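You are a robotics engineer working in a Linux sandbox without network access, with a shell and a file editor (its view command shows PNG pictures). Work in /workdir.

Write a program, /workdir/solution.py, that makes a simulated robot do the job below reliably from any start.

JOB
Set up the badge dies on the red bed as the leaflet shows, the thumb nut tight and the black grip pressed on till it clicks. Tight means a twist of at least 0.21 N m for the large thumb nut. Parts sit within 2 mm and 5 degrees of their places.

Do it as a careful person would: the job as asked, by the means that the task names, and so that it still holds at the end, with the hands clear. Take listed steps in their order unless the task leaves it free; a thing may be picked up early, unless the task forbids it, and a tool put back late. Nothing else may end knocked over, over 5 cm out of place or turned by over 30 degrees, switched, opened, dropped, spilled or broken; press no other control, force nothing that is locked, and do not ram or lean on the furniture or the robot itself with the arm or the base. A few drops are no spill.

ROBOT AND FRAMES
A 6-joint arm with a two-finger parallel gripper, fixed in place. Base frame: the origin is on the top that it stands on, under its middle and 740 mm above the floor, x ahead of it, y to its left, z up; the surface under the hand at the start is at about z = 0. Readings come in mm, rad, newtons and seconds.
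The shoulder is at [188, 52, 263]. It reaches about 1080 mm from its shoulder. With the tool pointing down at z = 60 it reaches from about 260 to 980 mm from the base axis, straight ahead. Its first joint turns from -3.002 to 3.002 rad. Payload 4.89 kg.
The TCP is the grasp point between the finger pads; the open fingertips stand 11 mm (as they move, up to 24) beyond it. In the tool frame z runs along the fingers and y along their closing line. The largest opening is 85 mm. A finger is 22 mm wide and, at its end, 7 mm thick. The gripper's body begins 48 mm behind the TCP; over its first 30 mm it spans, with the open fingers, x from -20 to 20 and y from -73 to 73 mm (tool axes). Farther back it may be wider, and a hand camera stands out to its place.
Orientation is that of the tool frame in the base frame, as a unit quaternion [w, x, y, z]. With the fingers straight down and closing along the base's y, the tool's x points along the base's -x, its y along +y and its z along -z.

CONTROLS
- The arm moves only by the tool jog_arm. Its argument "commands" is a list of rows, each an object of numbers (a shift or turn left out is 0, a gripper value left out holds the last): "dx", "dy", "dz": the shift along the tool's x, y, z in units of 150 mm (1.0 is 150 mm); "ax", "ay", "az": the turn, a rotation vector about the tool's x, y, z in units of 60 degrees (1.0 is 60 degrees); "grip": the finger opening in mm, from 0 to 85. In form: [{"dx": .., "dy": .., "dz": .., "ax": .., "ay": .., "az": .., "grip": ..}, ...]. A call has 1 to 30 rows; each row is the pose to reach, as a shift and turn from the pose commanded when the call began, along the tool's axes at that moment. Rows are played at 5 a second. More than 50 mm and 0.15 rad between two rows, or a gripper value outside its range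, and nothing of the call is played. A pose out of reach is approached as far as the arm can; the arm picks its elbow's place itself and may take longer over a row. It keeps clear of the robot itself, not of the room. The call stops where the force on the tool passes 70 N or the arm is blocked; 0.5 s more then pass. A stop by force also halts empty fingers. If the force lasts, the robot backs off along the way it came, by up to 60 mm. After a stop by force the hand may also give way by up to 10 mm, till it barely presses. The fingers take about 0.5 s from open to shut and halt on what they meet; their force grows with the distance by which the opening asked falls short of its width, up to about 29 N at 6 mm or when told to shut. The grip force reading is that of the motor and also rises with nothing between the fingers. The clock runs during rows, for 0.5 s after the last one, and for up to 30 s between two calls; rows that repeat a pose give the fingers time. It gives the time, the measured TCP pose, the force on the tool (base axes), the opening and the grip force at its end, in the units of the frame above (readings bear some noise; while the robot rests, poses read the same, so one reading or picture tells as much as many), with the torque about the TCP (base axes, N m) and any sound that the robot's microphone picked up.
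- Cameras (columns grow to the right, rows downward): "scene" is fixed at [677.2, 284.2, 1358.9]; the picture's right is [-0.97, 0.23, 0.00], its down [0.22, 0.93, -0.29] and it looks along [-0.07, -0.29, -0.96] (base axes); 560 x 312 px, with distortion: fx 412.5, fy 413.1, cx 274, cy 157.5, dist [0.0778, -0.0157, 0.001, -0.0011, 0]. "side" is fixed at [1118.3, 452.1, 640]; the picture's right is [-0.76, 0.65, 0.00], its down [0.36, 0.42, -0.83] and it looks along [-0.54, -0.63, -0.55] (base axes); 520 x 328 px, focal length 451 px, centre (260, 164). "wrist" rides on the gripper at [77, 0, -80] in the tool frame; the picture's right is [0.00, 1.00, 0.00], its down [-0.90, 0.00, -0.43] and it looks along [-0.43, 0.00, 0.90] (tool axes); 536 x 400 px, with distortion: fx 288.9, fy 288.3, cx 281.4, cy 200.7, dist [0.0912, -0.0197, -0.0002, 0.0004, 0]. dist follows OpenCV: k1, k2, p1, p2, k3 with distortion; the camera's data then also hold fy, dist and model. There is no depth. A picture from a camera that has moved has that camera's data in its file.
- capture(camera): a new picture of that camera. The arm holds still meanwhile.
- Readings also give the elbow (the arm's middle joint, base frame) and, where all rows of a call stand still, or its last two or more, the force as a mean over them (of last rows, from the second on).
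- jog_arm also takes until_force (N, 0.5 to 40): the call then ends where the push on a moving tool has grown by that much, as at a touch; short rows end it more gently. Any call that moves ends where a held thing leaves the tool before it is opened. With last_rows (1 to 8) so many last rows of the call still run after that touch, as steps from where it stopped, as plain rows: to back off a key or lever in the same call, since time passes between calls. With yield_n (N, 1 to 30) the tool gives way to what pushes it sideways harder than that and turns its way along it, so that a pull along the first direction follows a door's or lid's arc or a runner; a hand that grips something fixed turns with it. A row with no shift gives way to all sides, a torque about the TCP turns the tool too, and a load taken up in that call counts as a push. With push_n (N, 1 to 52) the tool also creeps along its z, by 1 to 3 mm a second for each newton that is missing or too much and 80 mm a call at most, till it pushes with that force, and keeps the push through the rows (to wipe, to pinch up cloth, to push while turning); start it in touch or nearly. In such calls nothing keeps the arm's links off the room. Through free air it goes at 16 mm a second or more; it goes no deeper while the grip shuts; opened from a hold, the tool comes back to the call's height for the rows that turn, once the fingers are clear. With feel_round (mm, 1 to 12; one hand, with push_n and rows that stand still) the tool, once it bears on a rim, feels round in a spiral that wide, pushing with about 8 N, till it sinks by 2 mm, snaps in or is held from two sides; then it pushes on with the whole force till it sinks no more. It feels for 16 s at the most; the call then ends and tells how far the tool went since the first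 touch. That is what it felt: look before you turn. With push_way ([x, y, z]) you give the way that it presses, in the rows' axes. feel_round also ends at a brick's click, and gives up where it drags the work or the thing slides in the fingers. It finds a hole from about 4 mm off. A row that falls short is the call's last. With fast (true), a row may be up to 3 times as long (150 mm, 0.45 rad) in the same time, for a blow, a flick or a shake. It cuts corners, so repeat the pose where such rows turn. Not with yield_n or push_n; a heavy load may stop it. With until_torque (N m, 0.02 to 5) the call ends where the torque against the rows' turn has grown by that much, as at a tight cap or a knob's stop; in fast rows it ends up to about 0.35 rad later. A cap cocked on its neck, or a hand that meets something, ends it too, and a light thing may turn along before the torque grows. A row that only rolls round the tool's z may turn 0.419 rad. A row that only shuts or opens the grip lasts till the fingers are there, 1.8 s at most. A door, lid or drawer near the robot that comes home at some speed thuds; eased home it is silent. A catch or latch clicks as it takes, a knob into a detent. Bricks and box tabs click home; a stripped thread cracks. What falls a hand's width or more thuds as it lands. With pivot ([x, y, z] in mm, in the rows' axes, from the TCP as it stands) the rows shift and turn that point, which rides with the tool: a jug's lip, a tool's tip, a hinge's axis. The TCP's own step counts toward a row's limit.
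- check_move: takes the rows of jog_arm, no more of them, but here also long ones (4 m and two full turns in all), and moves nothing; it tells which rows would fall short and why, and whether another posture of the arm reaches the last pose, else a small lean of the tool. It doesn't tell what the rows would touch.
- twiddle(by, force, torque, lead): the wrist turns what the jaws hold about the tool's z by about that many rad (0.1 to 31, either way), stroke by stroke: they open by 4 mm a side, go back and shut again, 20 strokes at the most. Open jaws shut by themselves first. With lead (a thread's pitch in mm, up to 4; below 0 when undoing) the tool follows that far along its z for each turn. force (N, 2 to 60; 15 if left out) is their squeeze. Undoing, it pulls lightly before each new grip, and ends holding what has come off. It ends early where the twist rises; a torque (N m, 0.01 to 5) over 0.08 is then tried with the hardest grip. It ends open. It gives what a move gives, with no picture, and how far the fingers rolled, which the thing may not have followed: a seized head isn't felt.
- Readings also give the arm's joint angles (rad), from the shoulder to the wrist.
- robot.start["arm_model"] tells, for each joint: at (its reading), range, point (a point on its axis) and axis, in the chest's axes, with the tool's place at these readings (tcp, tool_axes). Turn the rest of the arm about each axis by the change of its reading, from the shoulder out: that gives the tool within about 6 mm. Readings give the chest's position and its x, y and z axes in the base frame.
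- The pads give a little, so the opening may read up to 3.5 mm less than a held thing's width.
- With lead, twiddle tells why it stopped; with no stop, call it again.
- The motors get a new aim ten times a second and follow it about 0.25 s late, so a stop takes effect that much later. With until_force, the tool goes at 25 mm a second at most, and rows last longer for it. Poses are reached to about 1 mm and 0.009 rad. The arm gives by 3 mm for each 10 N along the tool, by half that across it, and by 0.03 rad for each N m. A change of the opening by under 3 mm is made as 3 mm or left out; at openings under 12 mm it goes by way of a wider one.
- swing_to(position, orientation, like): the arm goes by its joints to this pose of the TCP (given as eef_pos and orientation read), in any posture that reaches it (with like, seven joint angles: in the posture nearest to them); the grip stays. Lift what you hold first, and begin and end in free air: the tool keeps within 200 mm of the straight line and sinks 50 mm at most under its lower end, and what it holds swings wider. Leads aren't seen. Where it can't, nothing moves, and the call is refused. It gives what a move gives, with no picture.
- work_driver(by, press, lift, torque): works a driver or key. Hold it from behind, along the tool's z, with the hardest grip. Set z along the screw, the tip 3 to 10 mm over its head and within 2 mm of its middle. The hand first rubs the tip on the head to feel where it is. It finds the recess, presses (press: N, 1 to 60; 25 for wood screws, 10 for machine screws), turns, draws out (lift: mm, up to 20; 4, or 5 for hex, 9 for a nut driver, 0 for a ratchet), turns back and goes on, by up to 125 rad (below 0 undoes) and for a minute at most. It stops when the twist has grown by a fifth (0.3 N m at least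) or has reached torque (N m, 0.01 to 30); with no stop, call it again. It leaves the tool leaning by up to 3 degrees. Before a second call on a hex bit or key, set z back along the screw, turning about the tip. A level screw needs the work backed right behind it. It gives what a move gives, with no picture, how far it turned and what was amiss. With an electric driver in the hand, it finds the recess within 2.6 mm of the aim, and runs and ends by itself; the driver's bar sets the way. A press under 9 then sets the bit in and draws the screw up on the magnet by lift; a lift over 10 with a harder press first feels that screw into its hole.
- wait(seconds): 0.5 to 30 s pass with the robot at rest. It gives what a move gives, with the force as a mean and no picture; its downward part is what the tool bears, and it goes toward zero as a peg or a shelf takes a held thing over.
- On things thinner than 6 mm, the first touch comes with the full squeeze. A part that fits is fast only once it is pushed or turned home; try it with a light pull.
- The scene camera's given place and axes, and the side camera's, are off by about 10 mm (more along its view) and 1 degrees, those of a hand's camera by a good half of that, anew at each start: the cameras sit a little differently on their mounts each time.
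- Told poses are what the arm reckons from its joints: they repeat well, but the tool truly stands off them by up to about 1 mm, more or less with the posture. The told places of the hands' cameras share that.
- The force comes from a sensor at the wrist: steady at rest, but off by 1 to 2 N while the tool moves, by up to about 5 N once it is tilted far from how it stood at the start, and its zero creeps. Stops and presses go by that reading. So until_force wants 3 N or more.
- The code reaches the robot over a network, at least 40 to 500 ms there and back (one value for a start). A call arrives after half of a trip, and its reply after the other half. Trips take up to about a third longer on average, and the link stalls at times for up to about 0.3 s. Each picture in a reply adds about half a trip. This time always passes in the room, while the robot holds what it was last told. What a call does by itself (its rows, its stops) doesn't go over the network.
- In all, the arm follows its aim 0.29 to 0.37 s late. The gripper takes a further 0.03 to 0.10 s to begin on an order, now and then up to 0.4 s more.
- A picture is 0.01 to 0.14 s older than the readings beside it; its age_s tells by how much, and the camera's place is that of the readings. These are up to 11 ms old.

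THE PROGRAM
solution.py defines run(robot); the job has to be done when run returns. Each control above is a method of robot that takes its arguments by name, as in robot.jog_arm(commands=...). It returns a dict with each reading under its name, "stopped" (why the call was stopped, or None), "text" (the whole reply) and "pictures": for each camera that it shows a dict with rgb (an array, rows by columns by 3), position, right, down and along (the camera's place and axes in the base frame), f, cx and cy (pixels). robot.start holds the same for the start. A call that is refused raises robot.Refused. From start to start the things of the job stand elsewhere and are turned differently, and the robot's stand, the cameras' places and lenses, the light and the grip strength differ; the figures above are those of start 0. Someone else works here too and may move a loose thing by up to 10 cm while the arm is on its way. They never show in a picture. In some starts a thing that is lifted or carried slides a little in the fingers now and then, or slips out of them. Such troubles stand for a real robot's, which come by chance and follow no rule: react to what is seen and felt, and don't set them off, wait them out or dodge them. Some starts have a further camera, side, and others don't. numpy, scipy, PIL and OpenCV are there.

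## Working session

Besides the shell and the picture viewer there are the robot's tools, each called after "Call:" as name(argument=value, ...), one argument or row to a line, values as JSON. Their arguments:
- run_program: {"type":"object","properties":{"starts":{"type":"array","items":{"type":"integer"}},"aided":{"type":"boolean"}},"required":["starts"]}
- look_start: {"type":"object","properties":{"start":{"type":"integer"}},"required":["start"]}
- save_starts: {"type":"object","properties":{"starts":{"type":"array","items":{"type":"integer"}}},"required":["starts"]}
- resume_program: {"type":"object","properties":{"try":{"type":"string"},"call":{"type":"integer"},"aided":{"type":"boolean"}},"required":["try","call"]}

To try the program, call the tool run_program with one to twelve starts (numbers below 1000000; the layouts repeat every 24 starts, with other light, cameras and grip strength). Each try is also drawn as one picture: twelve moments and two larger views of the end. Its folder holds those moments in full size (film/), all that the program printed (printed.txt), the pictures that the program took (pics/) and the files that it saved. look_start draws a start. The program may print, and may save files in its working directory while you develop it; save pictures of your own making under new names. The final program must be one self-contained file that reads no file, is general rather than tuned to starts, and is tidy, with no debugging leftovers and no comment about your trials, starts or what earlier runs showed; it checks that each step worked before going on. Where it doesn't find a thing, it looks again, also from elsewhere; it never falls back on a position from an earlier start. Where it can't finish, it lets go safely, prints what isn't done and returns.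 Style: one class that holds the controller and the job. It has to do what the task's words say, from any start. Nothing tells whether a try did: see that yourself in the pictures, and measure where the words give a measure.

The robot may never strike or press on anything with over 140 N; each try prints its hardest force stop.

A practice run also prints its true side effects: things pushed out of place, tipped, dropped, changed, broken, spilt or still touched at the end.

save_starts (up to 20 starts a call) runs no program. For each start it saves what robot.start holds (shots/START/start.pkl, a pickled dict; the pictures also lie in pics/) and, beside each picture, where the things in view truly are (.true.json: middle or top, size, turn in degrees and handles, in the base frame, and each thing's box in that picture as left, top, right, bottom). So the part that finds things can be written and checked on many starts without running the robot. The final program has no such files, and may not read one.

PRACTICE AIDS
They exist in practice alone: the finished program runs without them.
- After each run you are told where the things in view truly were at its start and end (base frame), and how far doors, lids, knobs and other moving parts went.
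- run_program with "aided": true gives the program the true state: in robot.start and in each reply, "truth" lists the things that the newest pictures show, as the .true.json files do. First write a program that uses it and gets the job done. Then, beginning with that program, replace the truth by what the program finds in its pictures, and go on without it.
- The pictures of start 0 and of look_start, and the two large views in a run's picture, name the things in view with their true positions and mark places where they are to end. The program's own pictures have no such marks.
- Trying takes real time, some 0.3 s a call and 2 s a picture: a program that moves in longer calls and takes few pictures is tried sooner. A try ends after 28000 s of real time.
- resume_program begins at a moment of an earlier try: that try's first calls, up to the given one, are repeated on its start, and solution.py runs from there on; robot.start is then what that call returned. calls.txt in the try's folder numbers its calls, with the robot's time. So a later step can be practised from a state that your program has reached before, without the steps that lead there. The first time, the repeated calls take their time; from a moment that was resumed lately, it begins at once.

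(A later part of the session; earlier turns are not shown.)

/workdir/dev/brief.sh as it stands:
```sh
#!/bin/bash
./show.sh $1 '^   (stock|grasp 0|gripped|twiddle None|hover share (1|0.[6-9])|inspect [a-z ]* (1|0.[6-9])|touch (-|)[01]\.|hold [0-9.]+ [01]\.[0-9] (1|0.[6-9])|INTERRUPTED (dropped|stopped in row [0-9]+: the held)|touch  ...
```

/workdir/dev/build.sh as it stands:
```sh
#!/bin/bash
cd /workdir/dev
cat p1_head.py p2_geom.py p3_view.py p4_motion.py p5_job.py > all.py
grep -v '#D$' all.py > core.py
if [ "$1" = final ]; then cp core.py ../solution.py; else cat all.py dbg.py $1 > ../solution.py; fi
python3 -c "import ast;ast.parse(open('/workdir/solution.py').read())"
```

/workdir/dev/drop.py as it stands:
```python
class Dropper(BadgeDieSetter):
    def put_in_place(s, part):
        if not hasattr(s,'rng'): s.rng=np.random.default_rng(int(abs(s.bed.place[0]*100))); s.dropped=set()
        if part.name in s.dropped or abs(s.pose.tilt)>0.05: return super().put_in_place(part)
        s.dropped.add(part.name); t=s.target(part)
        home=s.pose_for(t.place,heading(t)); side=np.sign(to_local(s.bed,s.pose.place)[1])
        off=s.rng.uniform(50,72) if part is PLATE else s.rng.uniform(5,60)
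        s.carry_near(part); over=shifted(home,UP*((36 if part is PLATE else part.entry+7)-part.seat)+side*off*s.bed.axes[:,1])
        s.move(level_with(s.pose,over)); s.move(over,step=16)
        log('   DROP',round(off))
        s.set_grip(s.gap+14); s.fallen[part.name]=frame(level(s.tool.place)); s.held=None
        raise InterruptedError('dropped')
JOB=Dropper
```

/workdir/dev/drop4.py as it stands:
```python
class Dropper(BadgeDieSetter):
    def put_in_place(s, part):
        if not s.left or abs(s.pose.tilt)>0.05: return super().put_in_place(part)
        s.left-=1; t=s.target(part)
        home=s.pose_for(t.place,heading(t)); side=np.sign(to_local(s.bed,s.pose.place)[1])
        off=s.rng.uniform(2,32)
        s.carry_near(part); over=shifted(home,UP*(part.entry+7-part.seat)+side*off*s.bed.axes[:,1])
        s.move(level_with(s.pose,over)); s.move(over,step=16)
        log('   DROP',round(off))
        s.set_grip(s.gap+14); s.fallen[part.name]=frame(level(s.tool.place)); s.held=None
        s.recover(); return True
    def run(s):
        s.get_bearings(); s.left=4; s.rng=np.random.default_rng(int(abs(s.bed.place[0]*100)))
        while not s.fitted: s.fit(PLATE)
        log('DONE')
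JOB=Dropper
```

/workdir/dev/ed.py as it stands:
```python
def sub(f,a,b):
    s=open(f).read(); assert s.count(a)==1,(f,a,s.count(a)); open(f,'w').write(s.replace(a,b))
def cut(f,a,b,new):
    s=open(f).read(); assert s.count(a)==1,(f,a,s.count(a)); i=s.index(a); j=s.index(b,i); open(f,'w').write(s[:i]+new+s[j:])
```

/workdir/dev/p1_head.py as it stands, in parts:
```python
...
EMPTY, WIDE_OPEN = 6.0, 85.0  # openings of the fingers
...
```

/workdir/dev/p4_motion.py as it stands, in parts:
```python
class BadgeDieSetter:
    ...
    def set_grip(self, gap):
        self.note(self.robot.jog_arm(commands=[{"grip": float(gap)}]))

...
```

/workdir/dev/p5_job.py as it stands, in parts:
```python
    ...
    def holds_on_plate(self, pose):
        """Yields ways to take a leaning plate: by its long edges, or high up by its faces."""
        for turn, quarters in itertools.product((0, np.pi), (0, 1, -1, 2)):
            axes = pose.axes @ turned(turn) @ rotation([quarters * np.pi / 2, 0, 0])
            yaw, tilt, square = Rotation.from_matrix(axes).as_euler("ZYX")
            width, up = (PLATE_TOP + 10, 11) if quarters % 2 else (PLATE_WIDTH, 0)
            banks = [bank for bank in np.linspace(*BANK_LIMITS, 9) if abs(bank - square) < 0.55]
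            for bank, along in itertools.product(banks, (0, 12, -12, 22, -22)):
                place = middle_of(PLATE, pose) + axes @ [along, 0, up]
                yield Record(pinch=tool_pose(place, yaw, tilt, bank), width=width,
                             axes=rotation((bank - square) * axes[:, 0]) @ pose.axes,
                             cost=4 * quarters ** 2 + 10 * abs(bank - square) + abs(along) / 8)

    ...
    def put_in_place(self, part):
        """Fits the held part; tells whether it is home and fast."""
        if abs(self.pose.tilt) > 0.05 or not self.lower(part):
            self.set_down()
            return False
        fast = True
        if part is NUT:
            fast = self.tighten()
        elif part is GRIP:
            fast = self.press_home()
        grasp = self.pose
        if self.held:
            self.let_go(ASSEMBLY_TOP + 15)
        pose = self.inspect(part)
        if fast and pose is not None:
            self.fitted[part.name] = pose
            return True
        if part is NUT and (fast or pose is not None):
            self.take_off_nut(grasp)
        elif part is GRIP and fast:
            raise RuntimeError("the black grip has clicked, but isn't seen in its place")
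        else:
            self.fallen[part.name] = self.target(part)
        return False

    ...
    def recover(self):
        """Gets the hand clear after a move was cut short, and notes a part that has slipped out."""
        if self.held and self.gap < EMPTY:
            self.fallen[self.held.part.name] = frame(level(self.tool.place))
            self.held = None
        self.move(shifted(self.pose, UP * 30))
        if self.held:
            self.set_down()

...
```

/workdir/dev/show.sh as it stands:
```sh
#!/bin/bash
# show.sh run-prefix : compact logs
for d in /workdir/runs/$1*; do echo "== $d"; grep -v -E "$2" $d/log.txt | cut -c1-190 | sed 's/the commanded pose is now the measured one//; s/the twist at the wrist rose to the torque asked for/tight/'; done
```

```bash
cd /workdir/dev; ./brief.sh 039 '|fallen (spot|fit)|ways' | sed 's/  */ /g' | cut -c1-100 | awk '{printf "%s%s", ($1=="found"||$1=="DROP"||$1=="=="?"\n":" |"), $0}'
```

```text
== /workdir/runs/039_start73
 DROP 28
 found [ 529.9 -339. 7.2] 1 T[531, -339, 12] y179 t0 | grasp 54.5 tilt 0 opening 54.1 | DRAW CLEAR 0.0 [-0.06 -1. 0. ] | drawn 9.9 None
 DROP 31
 found [ 531.1 -327.4 14.9] 20 T[532, -329, 19] y177 t20 | rescue 4.8 -0.01 -0.3 60.0 [ 531. -331. 34.] | rescue grip 46.5 [-0.5 -0.4 0. ] | set down 0.0 [ 539. -142. 0.] -0.0 0.0 2.7
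 found [ 539.2 -140.4 7.3] 1 T[540, -140, 12] y177 t0
 DROP 9
 found [ 540.3 -238.8 36.7] 41 T[541, -234, 40] y180 t41 | rescue 4.4 -0.01 0.6 60.0 [ 541. -230. 50.] | rescue grip 46.8 [-0.2 0.9 -0.1] | set down 0.0 [ 539. -142. 0.] -0.0 -0.0 3.9
 found [ 539.2 -142.1 7.4] 1 T[540, -141, 12] y177 t0
 DROP 19
 found [ 546.7 -181.4 7.5] 1 T[548, -181, 12] y179 t0 | grasp 22.6 tilt 0 opening 54.1 | DRAW CLEAR 0.0 [0.06 1. 0. ] | drawn 0.0 None | [200] jog_arm [] stopped in row 9: the held thing left the tool [541.2, -179.5, 61.1] 23.9 | set down 0.0 [ 539. -142. 0.] -0.0 0.0 10.2 | grasp 1.6 tilt 0 opening 61.1 |DONE |calls 226 pictures 65 cpu 51 time 560.5
== /workdir/runs/039_start74
 DROP 21
 found [ 544.7 -263.4 6.7] 1 T[544, -264, 12] y178 t0 | grasp 71.0 tilt 0 opening 61.1 | DRAW CLEAR 0.0 [-0.06 -1. 0. ] | drawn 9.9 None
 DROP 5
 found [ 547.5 -211.4 37.7] 49 T[546, -216, 41] y175 t49 | rescue 7.2 0.0 0.6 36.0 [ 537. -195. 58.] | rescue grip 12.1 [ 0.5 -0.5 1.4] | set down 0.0 [550. -73. 0.] -0.0 0.6 0.9
 found [550. -60.5 6.5] 0 T[550, -61, 12] y177 t0
 DROP 16
 found [ 555.8 -164. 22.8] 0 T[555, -164, 28] y-172 t0 | rescue 6.2 0.0 0.15 60.0 [ 534. -165. 35.] | rescue grip 47.1 [ 0.6 0. -0.7] | set down 0.1 [535. -73. 0.] 0.0 -0.0 3.0
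 found [534.2 -73.8 6.5] 1 T[534, -74, 12] y177 t0
 DROP 2
 found [ 550.6 -176.5 39.4] 90 T[550, -171, 39] y176 t90 | rescue 5.9 0.0 0.0 36.0 [ 539. -176. 66.] | rescue grip 12.1 [-0.2 -0.3 -0. ] | [187] jog_arm [] stopped in row 9: the held thing left the tool [538.2, -82.4, 80.3] 0.0
 found [553.3 -49.3 17.1] 156 T[552, -52, 11] y173 t156 | rescue 18.6 -0.01 0.15 60.0 [554. -47. 30.] | rescue grip 47.7 [ 0.1 -0. 0.2] | set down 0.0 [550. -73. 0.] 0.0 0.6 5.4
 found [ 548.5 -100.4 16.7] 157 T[548, -98, 11] y178 t156 | rescue 19.7 -0.01 -0.15 60.0 [ 549. -102. 29.] | rescue grip 47.1 [-0.2 -0.1 -0.1] | set down 0.9 [550. -73. 0.] 0.0 -0.6 5.6
 found [551.5 -44.1 16.8] 156 T[551, -47, 11] y175 t156 | rescue 18.6 -0.01 0.15 60.0 [552. -42. 29.] | rescue grip 47.1 [ 0.4 -0.2 -0.3] | [255] jog_arm [] stopped in row 8: the held thing left the tool [550.4, -68.6, 36.7] 0.0
 found [ 546.5 -118.7 16.7] 157 T[546, -117, 11] y174 t156 | rescue 29.2 -0.01 0.15 54.0 [ 535. -115. 35.] | rescue grip 19.5 [ 1. -1.7 12.8] | set down 0.0 [535. -73. 0.] 0.0 0.6 17.1
 found [534.1 -55.8 16.9] 156 T[533, -59, 11] y175 t156 | rescue 18.6 -0.01 0.15 60.0 [534. -54. 30.] | rescue grip 47.1 [-0.1 0.3 0.5] | set down 0.0 [535. -58. 0.] 0.0 0.6 5.5
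 found [533.3 -83. 16.7] 156 T[533, -81, 11] y177 t156 | rescue 18.6 -0.01 -0.15 60.0 [533. -85. 29.] | rescue grip 47.1 [0.1 0.2 0.3] | set down 1.0 [535. -73. 0.] 0.0 -0.6 5.6
 found [537.4 -44.6 16.9] 156 T[537, -47, 11] y175 t156 | rescue 18.6 -0.01 0.15 60.0 [538. -43. 29.] | rescue grip 47.7 [-0.2 -0.1 0.1] | set down 0.0 [535. -58. 0.] 0.0 0.6 5.6
 found [535.2 -69.3 16.7] 157 T[534, -72, 11] y177 t156 | rescue 18.6 -0.01 0.15 60.0 [535. -67. 29.] | rescue grip 47.7 [ 0.2 -0. -0.4] | set down 0.0 [535. -73. 0.] 0.0 0.6 5.4
 found [533.6 -99.7 16.7] 156 T[533, -98, 11] y179 t156 | rescue 19.8 -0.01 -0.15 60.0 [ 534. -102. 29.] | rescue grip 47.1 [-0.1 -0.2 -0.2] | [390] jog_arm [] stopped in row 6: the held thing left the tool [533.8, -101.8, 54.1] 0.0
 found [ 533. -114.4 16.7] 157 T[532, -112, 11] y179 t156 | rescue 39.2 -0.01 0.0 54.0 [ 555. -115. 35.] | rescue grip 23.2 [ 0.8 -1.3 13.1] | set down 0.0 [550. -73. 0.] -0.0 0.6 21.6
 found [549.9 -62.7 16.9] 156 T[549, -66, 11] y177 t156 | rescue 18.6 -0.01 0.15 60.0 [550. -61. 29.] | rescue grip 47.7 [-0.3 -0. -0.2] | set down 0.0 [550. -73. 0.] 0.0 0.6 5.4
 found [549. -96.2 16.8] 156 T[548, -94, 11] y178 t156 | rescue 18.8 -0.01 -0.15 60.0 [549. -98. 29.] | rescue grip 47.1 [0.4 0.3 0.5] | set down 0.9 [550. -73. 0.] 0.0 -0.6 5.6
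 found [551.3 -45.3 16.9] 156 T[551, -48, 11] y175 t156 | rescue 18.6 -0.01 0.15 60.0 [552. -43. 29.] | rescue grip 47.1 [-0.1 0.3 -0.1] | set down 0.0 [550. -73. 0.] 0.0 0.6 5.4 |FAILED the plate could not be fitted |calls 487 pictures 117 cpu 121 time 1166.0
== /workdir/runs/039_start76
 DROP 17
 found [ 546.2 -197.4 36.1] 42 T[547, -202, 40] y-178 t42 | rescue 3.5 0.0 -0.6 60.0 [ 547. -205. 47.] | rescue grip 45.9 [ 0.2 -3.8 -0.6] | set down 0.0 [683. -9. 0.] 0.0 0.0 2.9
 found [682.5 -6.9 6.5] 0 T[683, -7, 12] y-179 t0
 DROP 25
 found [ 547.6 -141. 22.4] 0 T[548, -141, 28] y-177 t0 | rescue 5.1 0.0 0.15 60.0 [ 536. -140. 35.] | rescue grip 47.1 [-0.4 0.5 0. ] | set down 0.0 [683. -9. 0.] 0.0 -0.0 3.7
 found [683.9 -9.2 6.5] 1 T[684, -9, 12] y-179 t0
 DROP 12
 found [ 547.2 -149.9 36. ] 41 T[547, -146, 40] y-176 t41 | rescue 4.0 0.0 0.6 60.0 [ 547. -143. 47.] | rescue grip 50.7 [-0.4 1.2 1. ] | set down 0.0 [683. -9. 0.] 0.0 -0.0 4.9
 found [682.7 -8.2 6.5] 1 T[683, -8, 12] y-179 t0
 DROP 5
 found [ 546.6 -151.2 39.3] 90 T[547, -146, 39] y180 t90 | rescue 6.0 -0.0 0.0 36.0 [ 535. -151. 65.] | rescue grip 12.0 [0.3 0.1 0.3] | set down 0.0 [683. -9. 0.] 0.0 -0.6 0.4
 found [682.7 -12.8 6.2] 1 T[683, -13, 12] y-179 t0 |DONE |calls 225 pictures 67 cpu 56 time 481.0
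== /workdir/runs/039_start94 | hover share 0.1 0.55 [600.7 -42.8 0.3] T[534, -75, 12] y8 t0
 DROP 8
 found [ 538.4 -221.2 36.4] 42 T[539, -217, 40] y-176 t42 | rescue 5.1 -0.0 0.45 60.0 [ 538. -216. 48.] | rescue grip 47.3 [-0.5 0.1 0. ] | set down 0.0 [511. 12. 0.] -0.0 -0.0 7.1
 found [511.6 13.7 6.8] 0 T[512, 14, 12] y-180 t0
 DROP 8
 found [ 536.4 -221.2 36.4] 42 T[537, -217, 40] y-176 t42 | rescue 4.8 -0.0 0.45 60.0 [ 536. -216. 48.] | rescue grip 47.3 [ 0.2 0.1 -0.6] | set down 0.0 [511. 12. 0.] -0.0 -0.0 6.0
 found [511.4 13.4 6.7] 0 T[512, 13, 12] y-180 t0
 DROP 18
 found [ 550.1 -126.9 6.5] 0 T[551, -127, 12] y161 t0
 DROP 3
 found [ 541.4 -179.1 16.9] 156 T[542, -182, 11] y-180 t156 | rescue 20.6 -0.02 0.3 60.0 [ 542. -175. 34.] | rescue grip 46.3 [0.2 0.4 0.3] | set down 0.0 [ 541. -123. 0.] 0.0 0.6 1.1
 found [ 541.8 -139.5 17. ] 179 T[542, -140, 10] y-180 t179 | rescue 16.0 -0.02 0.0 60.0 [ 542. -139. 30.] | rescue grip 46.0 [-0.2 -0.3 -0.3] | set down 0.0 [ 541. -123. 0.] -0.0 0.6 5.1
 found [ 542. -135.1 17. ] 179 T[542, -135, 10] y-180 t179 | rescue 16.0 -0.02 0.0 60.0 [ 542. -135. 30.] | rescue grip 46.0 [-0.1 0.2 -0.1] | set down 0.0 [ 541. -123. 0.] 0.0 0.6 5.0
 found [ 541.8 -135.2 17.1] 179 T[542, -135, 10] y180 t179 | rescue 16.0 -0.02 0.0 60.0 [ 542. -135. 30.] | rescue grip 46.0 [-0.4 0. -0.3] | set down 0.0 [ 541. -123. 0.] 0.0 0.6 5.0
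 found [ 542.3 -147.5 17. ] 156 T[543, -145, 11] y-180 t156 | rescue 19.1 -0.02 -0.15 60.0 [ 542. -149. 30.] | rescue grip 47.3 [0.1 0.3 0.1] | set down 0.9 [ 541. -123. 0.] 0.0 -0.6 5.2
 found [542.2 -93.9 16.9] 156 T[543, -97, 11] y179 t156 | rescue 18.7 -0.02 0.15 60.0 [542. -92. 29.] | rescue grip 47.6 [ 0.1 -0.2 0.1] | set down 0.0 [ 541. -123. 0.] 0.0 0.6 5.1
 found [ 542.6 -152. 17. ] 156 T[543, -150, 11] y-177 t156 | rescue 20.0 -0.02 -0.15 60.0 [ 543. -154. 30.] | rescue grip 47.3 [ 0. -0.1 -0.2] | set down 0.9 [ 541. -123. 0.] 0.0 -0.6 5.2
 found [541.5 -95.9 17. ] 156 T[542, -99, 11] y177 t156 | rescue 18.7 -0.02 0.15 60.0 [542. -94. 30.] | rescue grip 47.6 [0.3 0.4 0.1] | set down 0.0 [ 541. -123. 0.] 0.0 0.6 5.2
 found [ 542.7 -151.2 17. ] 156 T[543, -149, 11] y-178 t156 | rescue 10.6 -0.01 0.6 36.0 [ 542. -133. 36.] | rescue grip 16.1 [ 0.4 -1.3 4.1] | set down 0.0 [ 541. -123. 0.] -0.01 -0.6 -0.3
 found [ 540. -123.4 6.7] 0 T[541, -124, 12] y-180 t0 |DONE |calls 404 pictures 105 cpu 100 time 1000.2
```

```bash
cd /workdir/dev; cat > e.py <<'E'
from ed import *
f='p5_job.py'
sub(f,'abs(bank - square) < 0.55]','abs(bank - square) < 0.65]')
sub(f,'''        if self.held and self.gap < EMPTY:
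''','''        if self.held:
            self.set_grip(0)
        if self.held and self.gap < EMPTY:
''')
E
python3 e.py; sed -i 's/uniform(2,32)/uniform(2,10)/' drop4.py; ./build.sh drop4.py; cat > rows.sh <<'E'
./brief.sh $1 '|fallen (spot|fit)|ways' | sed 's/  */ /g' | cut -c1-100 | awk '{printf "%s%s", ($1=="found"||$1=="DROP"||$1=="=="?"\n":" |"), $0}'
E
chmod +x rows.sh
```

```text
(no output)
```

Call:
run_program(
  starts=[74,79,81,82],
  aided=true,
)

```text
start 74: the program ran to its end; ended at 527 s after 236 calls; force stops 0; side effects: none; picture: runs/040_start74/film.png
truly, at the start (base frame, mm): die plate middle [456.0, -323.0, 12.0], turned 164.0 degrees; nylon collar middle [880.0, -224.0, 6.0], turned -169.0 degrees; flat die middle [234.0, -240.0, 13.0], turned 118.0 degrees; blue die ring middle [706.0, -286.0, 8.0], turned -104.0 degrees; cupped die middle [704.0, -160.0, 13.0], turned 30.0 degrees; green die ring middle [268.0, -337.0, 8.0], turned 75.0 degrees; large thumb nut middle [773.0, -364.0, 8.0], turned -72.0 degrees; plate grip middle [342.0, -126.0, 13.0], turned 164.0 degrees; leaflet middle [470.0, -511.0, 133.0], turned -180.0 degrees
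truly, at the end (base frame, mm): die plate middle [549.0, -193.0, 28.0], turned 176.0 degrees; nylon collar middle [880.0, -224.0, 6.0], turned -169.0 degrees; flat die middle [234.0, -240.0, 13.0], turned 118.0 degrees; blue die ring middle [706.0, -286.0, 8.0], turned -104.0 degrees; cupped die middle [704.0, -160.0, 13.0], turned 30.0 degrees; green die ring middle [268.0, -337.0, 8.0], turned 75.0 degrees; large thumb nut middle [773.0, -364.0, 8.0], turned -72.0 degrees; plate grip middle [342.0, -126.0, 13.0], turned 164.0 degrees; leaflet middle [470.0, -511.0, 133.0], turned -180.0 degrees

start 79: the program ran to its end; ended at 668 s after 243 calls; force stops 0; side effects: none; picture: runs/040_start79/film.png
truly, at the start (base frame, mm): die plate middle [493.0, -336.0, 12.0], turned 167.0 degrees; nylon collar middle [671.0, -105.0, 6.0], turned 111.0 degrees; flat die middle [286.0, -392.0, 13.0], turned 131.0 degrees; blue die ring middle [781.0, -281.0, 8.0], turned -91.0 degrees; cupped die middle [847.0, -474.0, 13.0], turned -153.0 degrees; green die ring middle [247.0, -159.0, 8.0], turned -146.0 degrees; large thumb nut middle [660.0, -350.0, 8.0], turned 106.0 degrees; plate grip middle [485.0, -70.0, 13.0], turned 46.0 degrees; leaflet middle [577.0, -545.0, 133.0], turned -178.0 degrees
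truly, at the end (base frame, mm): die plate middle [517.0, -214.0, 28.0], turned -178.0 degrees; nylon collar middle [671.0, -105.0, 6.0], turned 111.0 degrees; flat die middle [286.0, -392.0, 13.0], turned 131.0 degrees; blue die ring middle [781.0, -281.0, 8.0], turned -91.0 degrees; cupped die middle [847.0, -474.0, 13.0], turned -153.0 degrees; green die ring middle [247.0, -159.0, 8.0], turned -146.0 degrees; large thumb nut middle [660.0, -350.0, 8.0], turned 106.0 degrees; plate grip middle [485.0, -70.0, 13.0], turned 46.0 degrees; leaflet middle [577.0, -545.0, 133.0], turned -178.0 degrees

start 81: the program ran to its end; ended at 710 s after 278 calls; force stops 0; side effects: none; picture: runs/040_start81/film.png
truly, at the start (base frame, mm): die plate middle [645.0, -271.0, 12.0], turned -151.0 degrees; nylon collar middle [894.0, -176.0, 6.0], turned -68.0 degrees; flat die middle [322.0, -190.0, 13.0], turned 172.0 degrees; blue die ring middle [764.0, -144.0, 8.0], turned -97.0 degrees; cupped die middle [898.0, -292.0, 13.0], turned -24.0 degrees; green die ring middle [446.0, -298.0, 8.0], turned -61.0 degrees; large thumb nut middle [1018.0, -45.0, 8.0], turned 10.0 degrees; plate grip middle [344.0, -33.0, 13.0], turned 145.0 degrees
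truly, at the end (base frame, mm): die plate middle [575.0, -154.0, 28.0], turned -174.0 degrees; nylon collar middle [894.0, -176.0, 6.0], turned -68.0 degrees; flat die middle [322.0, -190.0, 13.0], turned 172.0 degrees; blue die ring middle [764.0, -144.0, 8.0], turned -97.0 degrees; cupped die middle [898.0, -292.0, 13.0], turned -24.0 degrees; green die ring middle [446.0, -298.0, 8.0], turned -61.0 degrees; large thumb nut middle [1018.0, -45.0, 8.0], turned 10.0 degrees; plate grip middle [344.0, -33.0, 13.0], turned 145.0 degrees; leaflet middle [642.0, -455.0, 133.0], turned -174.0 degrees

start 82: the program ran to its end; ended at 714 s after 301 calls; force stops 0; side effects: none; picture: runs/040_start82/film.png
truly, at the start (base frame, mm): die plate middle [639.0, -139.0, 12.0], turned 157.0 degrees; nylon collar middle [688.0, -348.0, 6.0], turned -163.0 degrees; flat die middle [187.0, -429.0, 13.0], turned 120.0 degrees; blue die ring middle [903.0, -225.0, 8.0], turned -3.0 degrees; cupped die middle [935.0, -386.0, 13.0], turned -136.0 degrees; green die ring middle [414.0, -354.0, 8.0], turned 104.0 degrees; large thumb nut middle [799.0, -312.0, 8.0], turned -164.0 degrees; plate grip middle [331.0, -375.0, 13.0], turned 130.0 degrees; bead tube middle [-20.0, -487.0, 37.0], turned 159.0 degrees; leaflet middle [627.0, -562.0, 133.0], turned 179.0 degrees
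truly, at the end (base frame, mm): die plate middle [547.0, -284.0, 28.0], turned 176.0 degrees; nylon collar middle [688.0, -348.0, 6.0], turned -163.0 degrees; flat die middle [187.0, -429.0, 13.0], turned 120.0 degrees; blue die ring middle [903.0, -225.0, 8.0], turned -3.0 degrees; cupped die middle [935.0, -386.0, 13.0], turned -136.0 degrees; green die ring middle [414.0, -354.0, 8.0], turned 104.0 degrees; large thumb nut middle [799.0, -312.0, 8.0], turned -164.0 degrees; plate grip middle [331.0, -375.0, 13.0], turned 130.0 degrees; leaflet middle [627.0, -562.0, 133.0], turned 179.0 degrees
```

```bash
cd /workdir/dev; ./rows.sh 040 | sed -E 's/\[[^]]*\]//g; s/  */ /g' | cut -c1-150; ./build.sh drop.py
```

```text
== /workdir/runs/040_start74
 DROP 8
 found 42 T y173 t42 | rescue 4.9 -0.0 0.6 60.0 | rescue grip 46.8 | set down 1.0 -0.0 -0.0 3.3
 found 1 T y-4 t0
 DROP 8
 found 42 T y-180 t42 | rescue 5.0 0.0 0.6 60.0 | rescue grip 47.1 | set down 0.0 0.0 -0.0 4.0
 found 1 T y176 t0
 DROP 10
 found 41 T y179 t41 | rescue 4.5 0.0 0.6 60.0 | rescue grip 46.8 | set down 0.0 0.0 -0.0 2.7
 found 1 T y176 t0
 DROP 3
 found 84 T y174 t90 | rescue 7.0 0.0 -0.15 36.0 | rescue grip 12.1 | set down 0.0 -0.0 -0.6 -0.1
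 found 1 T y176 t0 |DONE |calls 236 pictures 67 cpu 55 time 526.8
== /workdir/runs/040_start79
 DROP 4
 found 53 T y-176 t53 | rescue 6.3 0.0 0.6 36.0 | rescue grip 12.0 | set down 0.0 -0.0 0.6 0.5
 found 0 T y-179 t0
 DROP 3
 found 44 T y-175 t44 | rescue 5.3 -0.0 -0.6 60.0 | rescue grip 47.2 | set down 0.0 -0.0 0.0 4.4
 found 0 T y-179 t0
 DROP 8
 found 0 T y-139 t0 | rescue 3.6 -0.0 -0.15 60.0 | rescue grip 47.2 | set down 0.7 -0.0 0.0 3.7
 found 0 T y1 t0
 DROP 6
 found 41 T y-176 t41 | rescue 4.7 0.0 0.6 60.0 | rescue grip 46.8 | set down 0.0 0.0 -0.0 3.3
 found 0 T y-179 t0 |DONE |calls 243 pictures 67 cpu 54 time 666.8
== /workdir/runs/040_start81 | jog_arm stopped in row 5: the held thing left the tool 0.0
 found 0 T y-153 t0 | hover share 0.49 0.55 T y-153 t0
 DROP 7
 found 40 T y-177 t40 | rescue 3.2 0.0 -0.6 60.0 | rescue grip 46.1 | set down 0.0 0.0 0.0 2.9
 found 1 T y-175 t0
 DROP 5
 found 55 T y-175 t54 | rescue 6.0 -0.0 -0.6 36.0 | rescue grip 12.0 | jog_arm stopped in row 7: the held thing left the tool 0.0
 found 179 T y-173 t179 | rescue 22.3 -0.02 0.15 54.0 | rescue grip 47.2 | set down 0.0 0.0 0.6 3.0
 found 179 T y-173 t179 | rescue 16.1 -0.02 0.0 60.0 | rescue grip 46.1 | set down 0.0 0.0 0.6 5.2
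 found 157 T y-173 t156 | rescue 11.1 -0.02 0.6 36.0 | rescue grip 12.8 | set down 0.0 -0.01 -0.6 -0.7
 found 0 T y-174 t0
 DROP 4
 found 82 T y-174 t90 | rescue 6.0 -0.0 -0.15 36.0 | rescue grip 12.0 | set down 0.0 0.0 -0.6 -0.1
 found 0 T y-174 t0 |DONE |calls 278 pictures 80 cpu 68 time 709.2
== /workdir/runs/040_start82
 DROP 6
 found 41 T y176 t41 | rescue 3.8 0.0 0.6 60.0 | rescue grip 46.8 | set down 0.0 0.0 -0.0 5.5
 found 1 T y176 t0
 DROP 8
 found 40 T y178 t40 | rescue 3.1 0.0 0.6 60.0 | rescue grip 46.1 | set down 0.0 0.0 -0.0 3.5
 found 1 T y176 t0
 DROP 6
 found 40 T y179 t41 | rescue 3.3 0.0 0.6 60.0 | rescue grip 46.1 | set down 0.0 0.0 -0.0 3.7
 found 1 T y176 t0
 DROP 2
 found 157 T y177 t156 | rescue 20.5 -0.01 0.3 60.0 | rescue grip 46.8 | set down 0.0 0.0 0.6 0.8
 found 179 T y177 t179 | rescue 16.1 -0.02 0.0 60.0 | rescue grip 46.1 | set down 0.0 0.0 0.6 5.8
 found 179 T y176 t179 | rescue 16.1 -0.01 0.0 60.0 | rescue grip 46.1 | set down 0.0 0.0 0.6 5.6
 found 156 T y178 t156 | rescue 11.0 -0.01 0.6 36.0 | rescue grip 16.1 | set down 0.0 -0.01 -0.6 -1.1
 found 1 T y176 t0 |DONE |calls 301 pictures 82 cpu 74 time 713.8
```

Call:
run_program(
  starts=[95,96,97,98],
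  aided=true,
)

```text
start 95: the program ran to its end; ended at 1289 s after 616 calls; force stops 0; side effects: none; picture: runs/041_start95/film.png
truly, at the start (base frame, mm): die plate middle [673.0, -249.0, 12.0], turned -145.0 degrees; nylon collar middle [808.0, -188.0, 6.0], turned 3.0 degrees; flat die middle [173.0, -290.0, 13.0], turned -148.0 degrees; blue die ring middle [708.0, 41.0, 8.0], turned -72.0 degrees; cupped die middle [942.0, -107.0, 13.0], turned 99.0 degrees; green die ring middle [455.0, -310.0, 8.0], turned 85.0 degrees; large thumb nut middle [865.0, -299.0, 8.0], turned 171.0 degrees; plate grip middle [333.0, -289.0, 13.0], turned -58.0 degrees
truly, at the end (base frame, mm): die plate middle [555.0, -182.0, 28.0], turned -173.0 degrees; nylon collar middle [569.0, -180.0, 33.0], turned -69.0 degrees; flat die middle [632.0, -173.0, 41.0], turned 23.0 degrees; blue die ring middle [631.0, -173.0, 42.0], turned -68.0 degrees; cupped die middle [505.0, -188.0, 41.0], turned 142.0 degrees; green die ring middle [505.0, -188.0, 42.0], turned -121.0 degrees; large thumb nut middle [569.0, -180.0, 46.0], turned 131.0 degrees; plate grip middle [461.0, -193.0, 41.0], turned -109.0 degrees; leaflet middle [599.0, -492.0, 133.0], turned -175.0 degrees

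start 96: the program ran to its end; ended at 1070 s after 456 calls; force stops 0; side effects: none; picture: runs/041_start96/film.png
truly, at the start (base frame, mm): die plate middle [503.0, -287.0, 12.0], turned 19.0 degrees; nylon collar middle [701.0, -259.0, 6.0], turned 95.0 degrees; flat die middle [337.0, -214.0, 13.0], turned 134.0 degrees; blue die ring middle [745.0, -93.0, 8.0], turned -92.0 degrees; cupped die middle [832.0, -364.0, 13.0], turned -19.0 degrees; green die ring middle [571.0, -66.0, 8.0], turned 117.0 degrees; large thumb nut middle [836.0, -31.0, 8.0], turned -16.0 degrees; plate grip middle [431.0, -69.0, 13.0], turned 178.0 degrees
truly, at the end (base frame, mm): die plate middle [567.0, -159.0, 28.0], turned 179.0 degrees; nylon collar middle [582.0, -159.0, 34.0], turned 101.0 degrees; flat die middle [645.0, -160.0, 41.0], turned 93.0 degrees; blue die ring middle [646.0, -161.0, 42.0], turned 92.0 degrees; cupped die middle [517.0, -158.0, 41.0], turned -92.0 degrees; green die ring middle [517.0, -158.0, 42.0], turned -165.0 degrees; large thumb nut middle [581.0, -159.0, 47.0], turned -20.0 degrees; plate grip middle [473.0, -157.0, 41.0], turned -180.0 degrees; leaflet middle [547.0, -479.0, 133.0], turned -177.0 degrees

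start 97: the program ran to its end; ended at 1312 s after 560 calls; force stops 0; side effects: none; picture: runs/041_start97/film.png
truly, at the start (base frame, mm): die plate middle [519.0, -381.0, 12.0], turned -15.0 degrees; nylon collar middle [806.0, -172.0, 6.0], turned 33.0 degrees; flat die middle [246.0, -287.0, 13.0], turned 112.0 degrees; blue die ring middle [714.0, -388.0, 8.0], turned 83.0 degrees; cupped die middle [914.0, -231.0, 13.0], turned 115.0 degrees; green die ring middle [324.0, -288.0, 8.0], turned -6.0 degrees; large thumb nut middle [803.0, -92.0, 8.0], turned 171.0 degrees; plate grip middle [250.0, -352.0, 13.0], turned 37.0 degrees; leaflet middle [427.0, -567.0, 133.0], turned 176.0 degrees
truly, at the end (base frame, mm): die plate middle [538.0, -261.0, 28.0], turned 177.0 degrees; nylon collar middle [552.0, -263.0, 33.0], turned -46.0 degrees; flat die middle [616.0, -266.0, 41.0], turned 44.0 degrees; blue die ring middle [615.0, -267.0, 42.0], turned -32.0 degrees; cupped die middle [488.0, -258.0, 41.0], turned 42.0 degrees; green die ring middle [489.0, -259.0, 42.0], turned -54.0 degrees; large thumb nut middle [552.0, -263.0, 46.0], turned 14.0 degrees; plate grip middle [444.0, -256.0, 41.0], turned 25.0 degrees; leaflet middle [427.0, -567.0, 133.0], turned 176.0 degrees

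start 98: the program ran to its end; ended at 1515 s after 600 calls; force stops 0; side effects: none; picture: runs/041_start98/film.png
truly, at the start (base frame, mm): die plate middle [456.0, -323.0, 12.0], turned 164.0 degrees; nylon collar middle [880.0, -224.0, 6.0], turned -169.0 degrees; flat die middle [234.0, -240.0, 13.0], turned 118.0 degrees; blue die ring middle [706.0, -286.0, 8.0], turned -104.0 degrees; cupped die middle [704.0, -160.0, 13.0], turned 30.0 degrees; green die ring middle [268.0, -337.0, 8.0], turned 75.0 degrees; large thumb nut middle [773.0, -364.0, 8.0], turned -72.0 degrees; plate grip middle [342.0, -126.0, 13.0], turned 164.0 degrees; leaflet middle [470.0, -511.0, 133.0], turned -180.0 degrees
truly, at the end (base frame, mm): die plate middle [548.0, -193.0, 28.0], turned 177.0 degrees; nylon collar middle [562.0, -194.0, 34.0], turned 101.0 degrees; flat die middle [626.0, -198.0, 41.0], turned 77.0 degrees; blue die ring middle [626.0, -197.0, 42.0], turned 27.0 degrees; cupped die middle [498.0, -190.0, 41.0], turned 1.0 degrees; green die ring middle [498.0, -189.0, 42.0], turned -107.0 degrees; large thumb nut middle [562.0, -194.0, 47.0], turned -62.0 degrees; plate grip middle [454.0, -188.0, 41.0], turned 164.0 degrees; leaflet middle [470.0, -511.0, 133.0], turned -180.0 degrees
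```

```bash
cd /workdir/dev; grep -h -E "MET|INTERRUPTED [^d]|ROUTE|SKIPPED|INVERTED|MAKE ROOM|stuck|FAILED|push [45]" ../runs/04[01]*/log.txt | cut -c1-90 | sed -E 's/row [0-9]+/row/' | sort | uniq -c; grep -h twiddle ../runs/041*/log.txt | cut -c1-80 | sort | uniq -c | sort -rn | head -3;  grep -c "heard: snap" ../runs/041*/log.txt; ./build.sh final; python3 lint.py; awk 'length>100' core.py; cp ../solution.py good_042.py; grep -n "#" ../solution.py | cut -c1-110 | tail -32; python3 -c "
import sys; sys.path.insert(0,'/workdir'); import solution"
```

```text
      3    INTERRUPTED stopped in row: the held thing left the tool; the commanded pose is now 
      4    INTERRUPTED stopped in row: the held thing left the tool; the commanded pose is now t
      1    MAKE ROOM cupped die -17
      1    twiddle the twist at the wrist rose to the torque asked for 44.6 [ 569.2 -179
      1    twiddle the twist at the wrist rose to the torque asked for 44.5 [ 552.2 -262
      1    twiddle the twist at the wrist rose to the torque asked for 44.4 [ 581.8 -159
../runs/041_start95/log.txt:1
../runs/041_start96/log.txt:1
../runs/041_start97/log.txt:1
../runs/041_start98/log.txt:1
unused ['__init__']
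kw unused set()
51:#   station: its place along the plate           seat: its foot's height when it is home
52:#   entry: its foot's height where it first meets its stud, peg or die
53:#   face: a flat patch of its colour (inner radius, outer radius, height)
54:#   body: its convex pieces                      hull: what makes up its outline
55:#   rims, under: its edges as seen from above and from below
87:# The leaflet's order of steps.
90:# For each colour, those that can pass for it in glare or shadow.
94:# How far a fit may move a part: shifts along and turns about the part's own axes.
99:# Where parts are sought: how far along and across from the bed, and how far from the shoulder.
104:RESCUE_BITES = ((9, 14), (6, 14), (6, 8), (3, 8))  # depth past the middle, spare opening
105:AWKWARD, UNSAFE = 20.0, 70.0  # costs of a grasp
108:NUT_TORQUE, NUT_PITCH = 0.3, 1.25  # N m; mm a turn
332:    # Edges are sought in an image that plays down mere shadows on the wood and lifts dark places.
814:        self.mount = np.zeros(6)  # the hand camera's offset from its told pose
817:        self.overview = []  # views of the whole table
818:        self.work_yaw = 0.0  # the hand's yaw over the bed
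819:        self.loose = {}  # by name, the poses of parts that stand on the table,
820:        self.fitted = {}  # of those that are in their places,
821:        self.fallen = {}  # and where those were last known that now have to be sought
822:        self.held = None  # the part in the fingers, with its poses in the tool frame
824:        self.blocked = []  # grasps at which the fingers met something on the way down
829:    # Readings and plain moves
870:            # The arm lands within a step of the commanded pose, so only the mean miss is drift.
907:    # Planning
1089:    # Looking
1214:    # Finding the loose parts
1273:            # On the plate, whose colour it has, only its edges give it away.
1312:    # Picking up and setting down
1511:    # Parts that have fallen
1581:    # Fitting
1715:    # The job
1763:                    # Tightening can turn the plate within the play of its holes.
```

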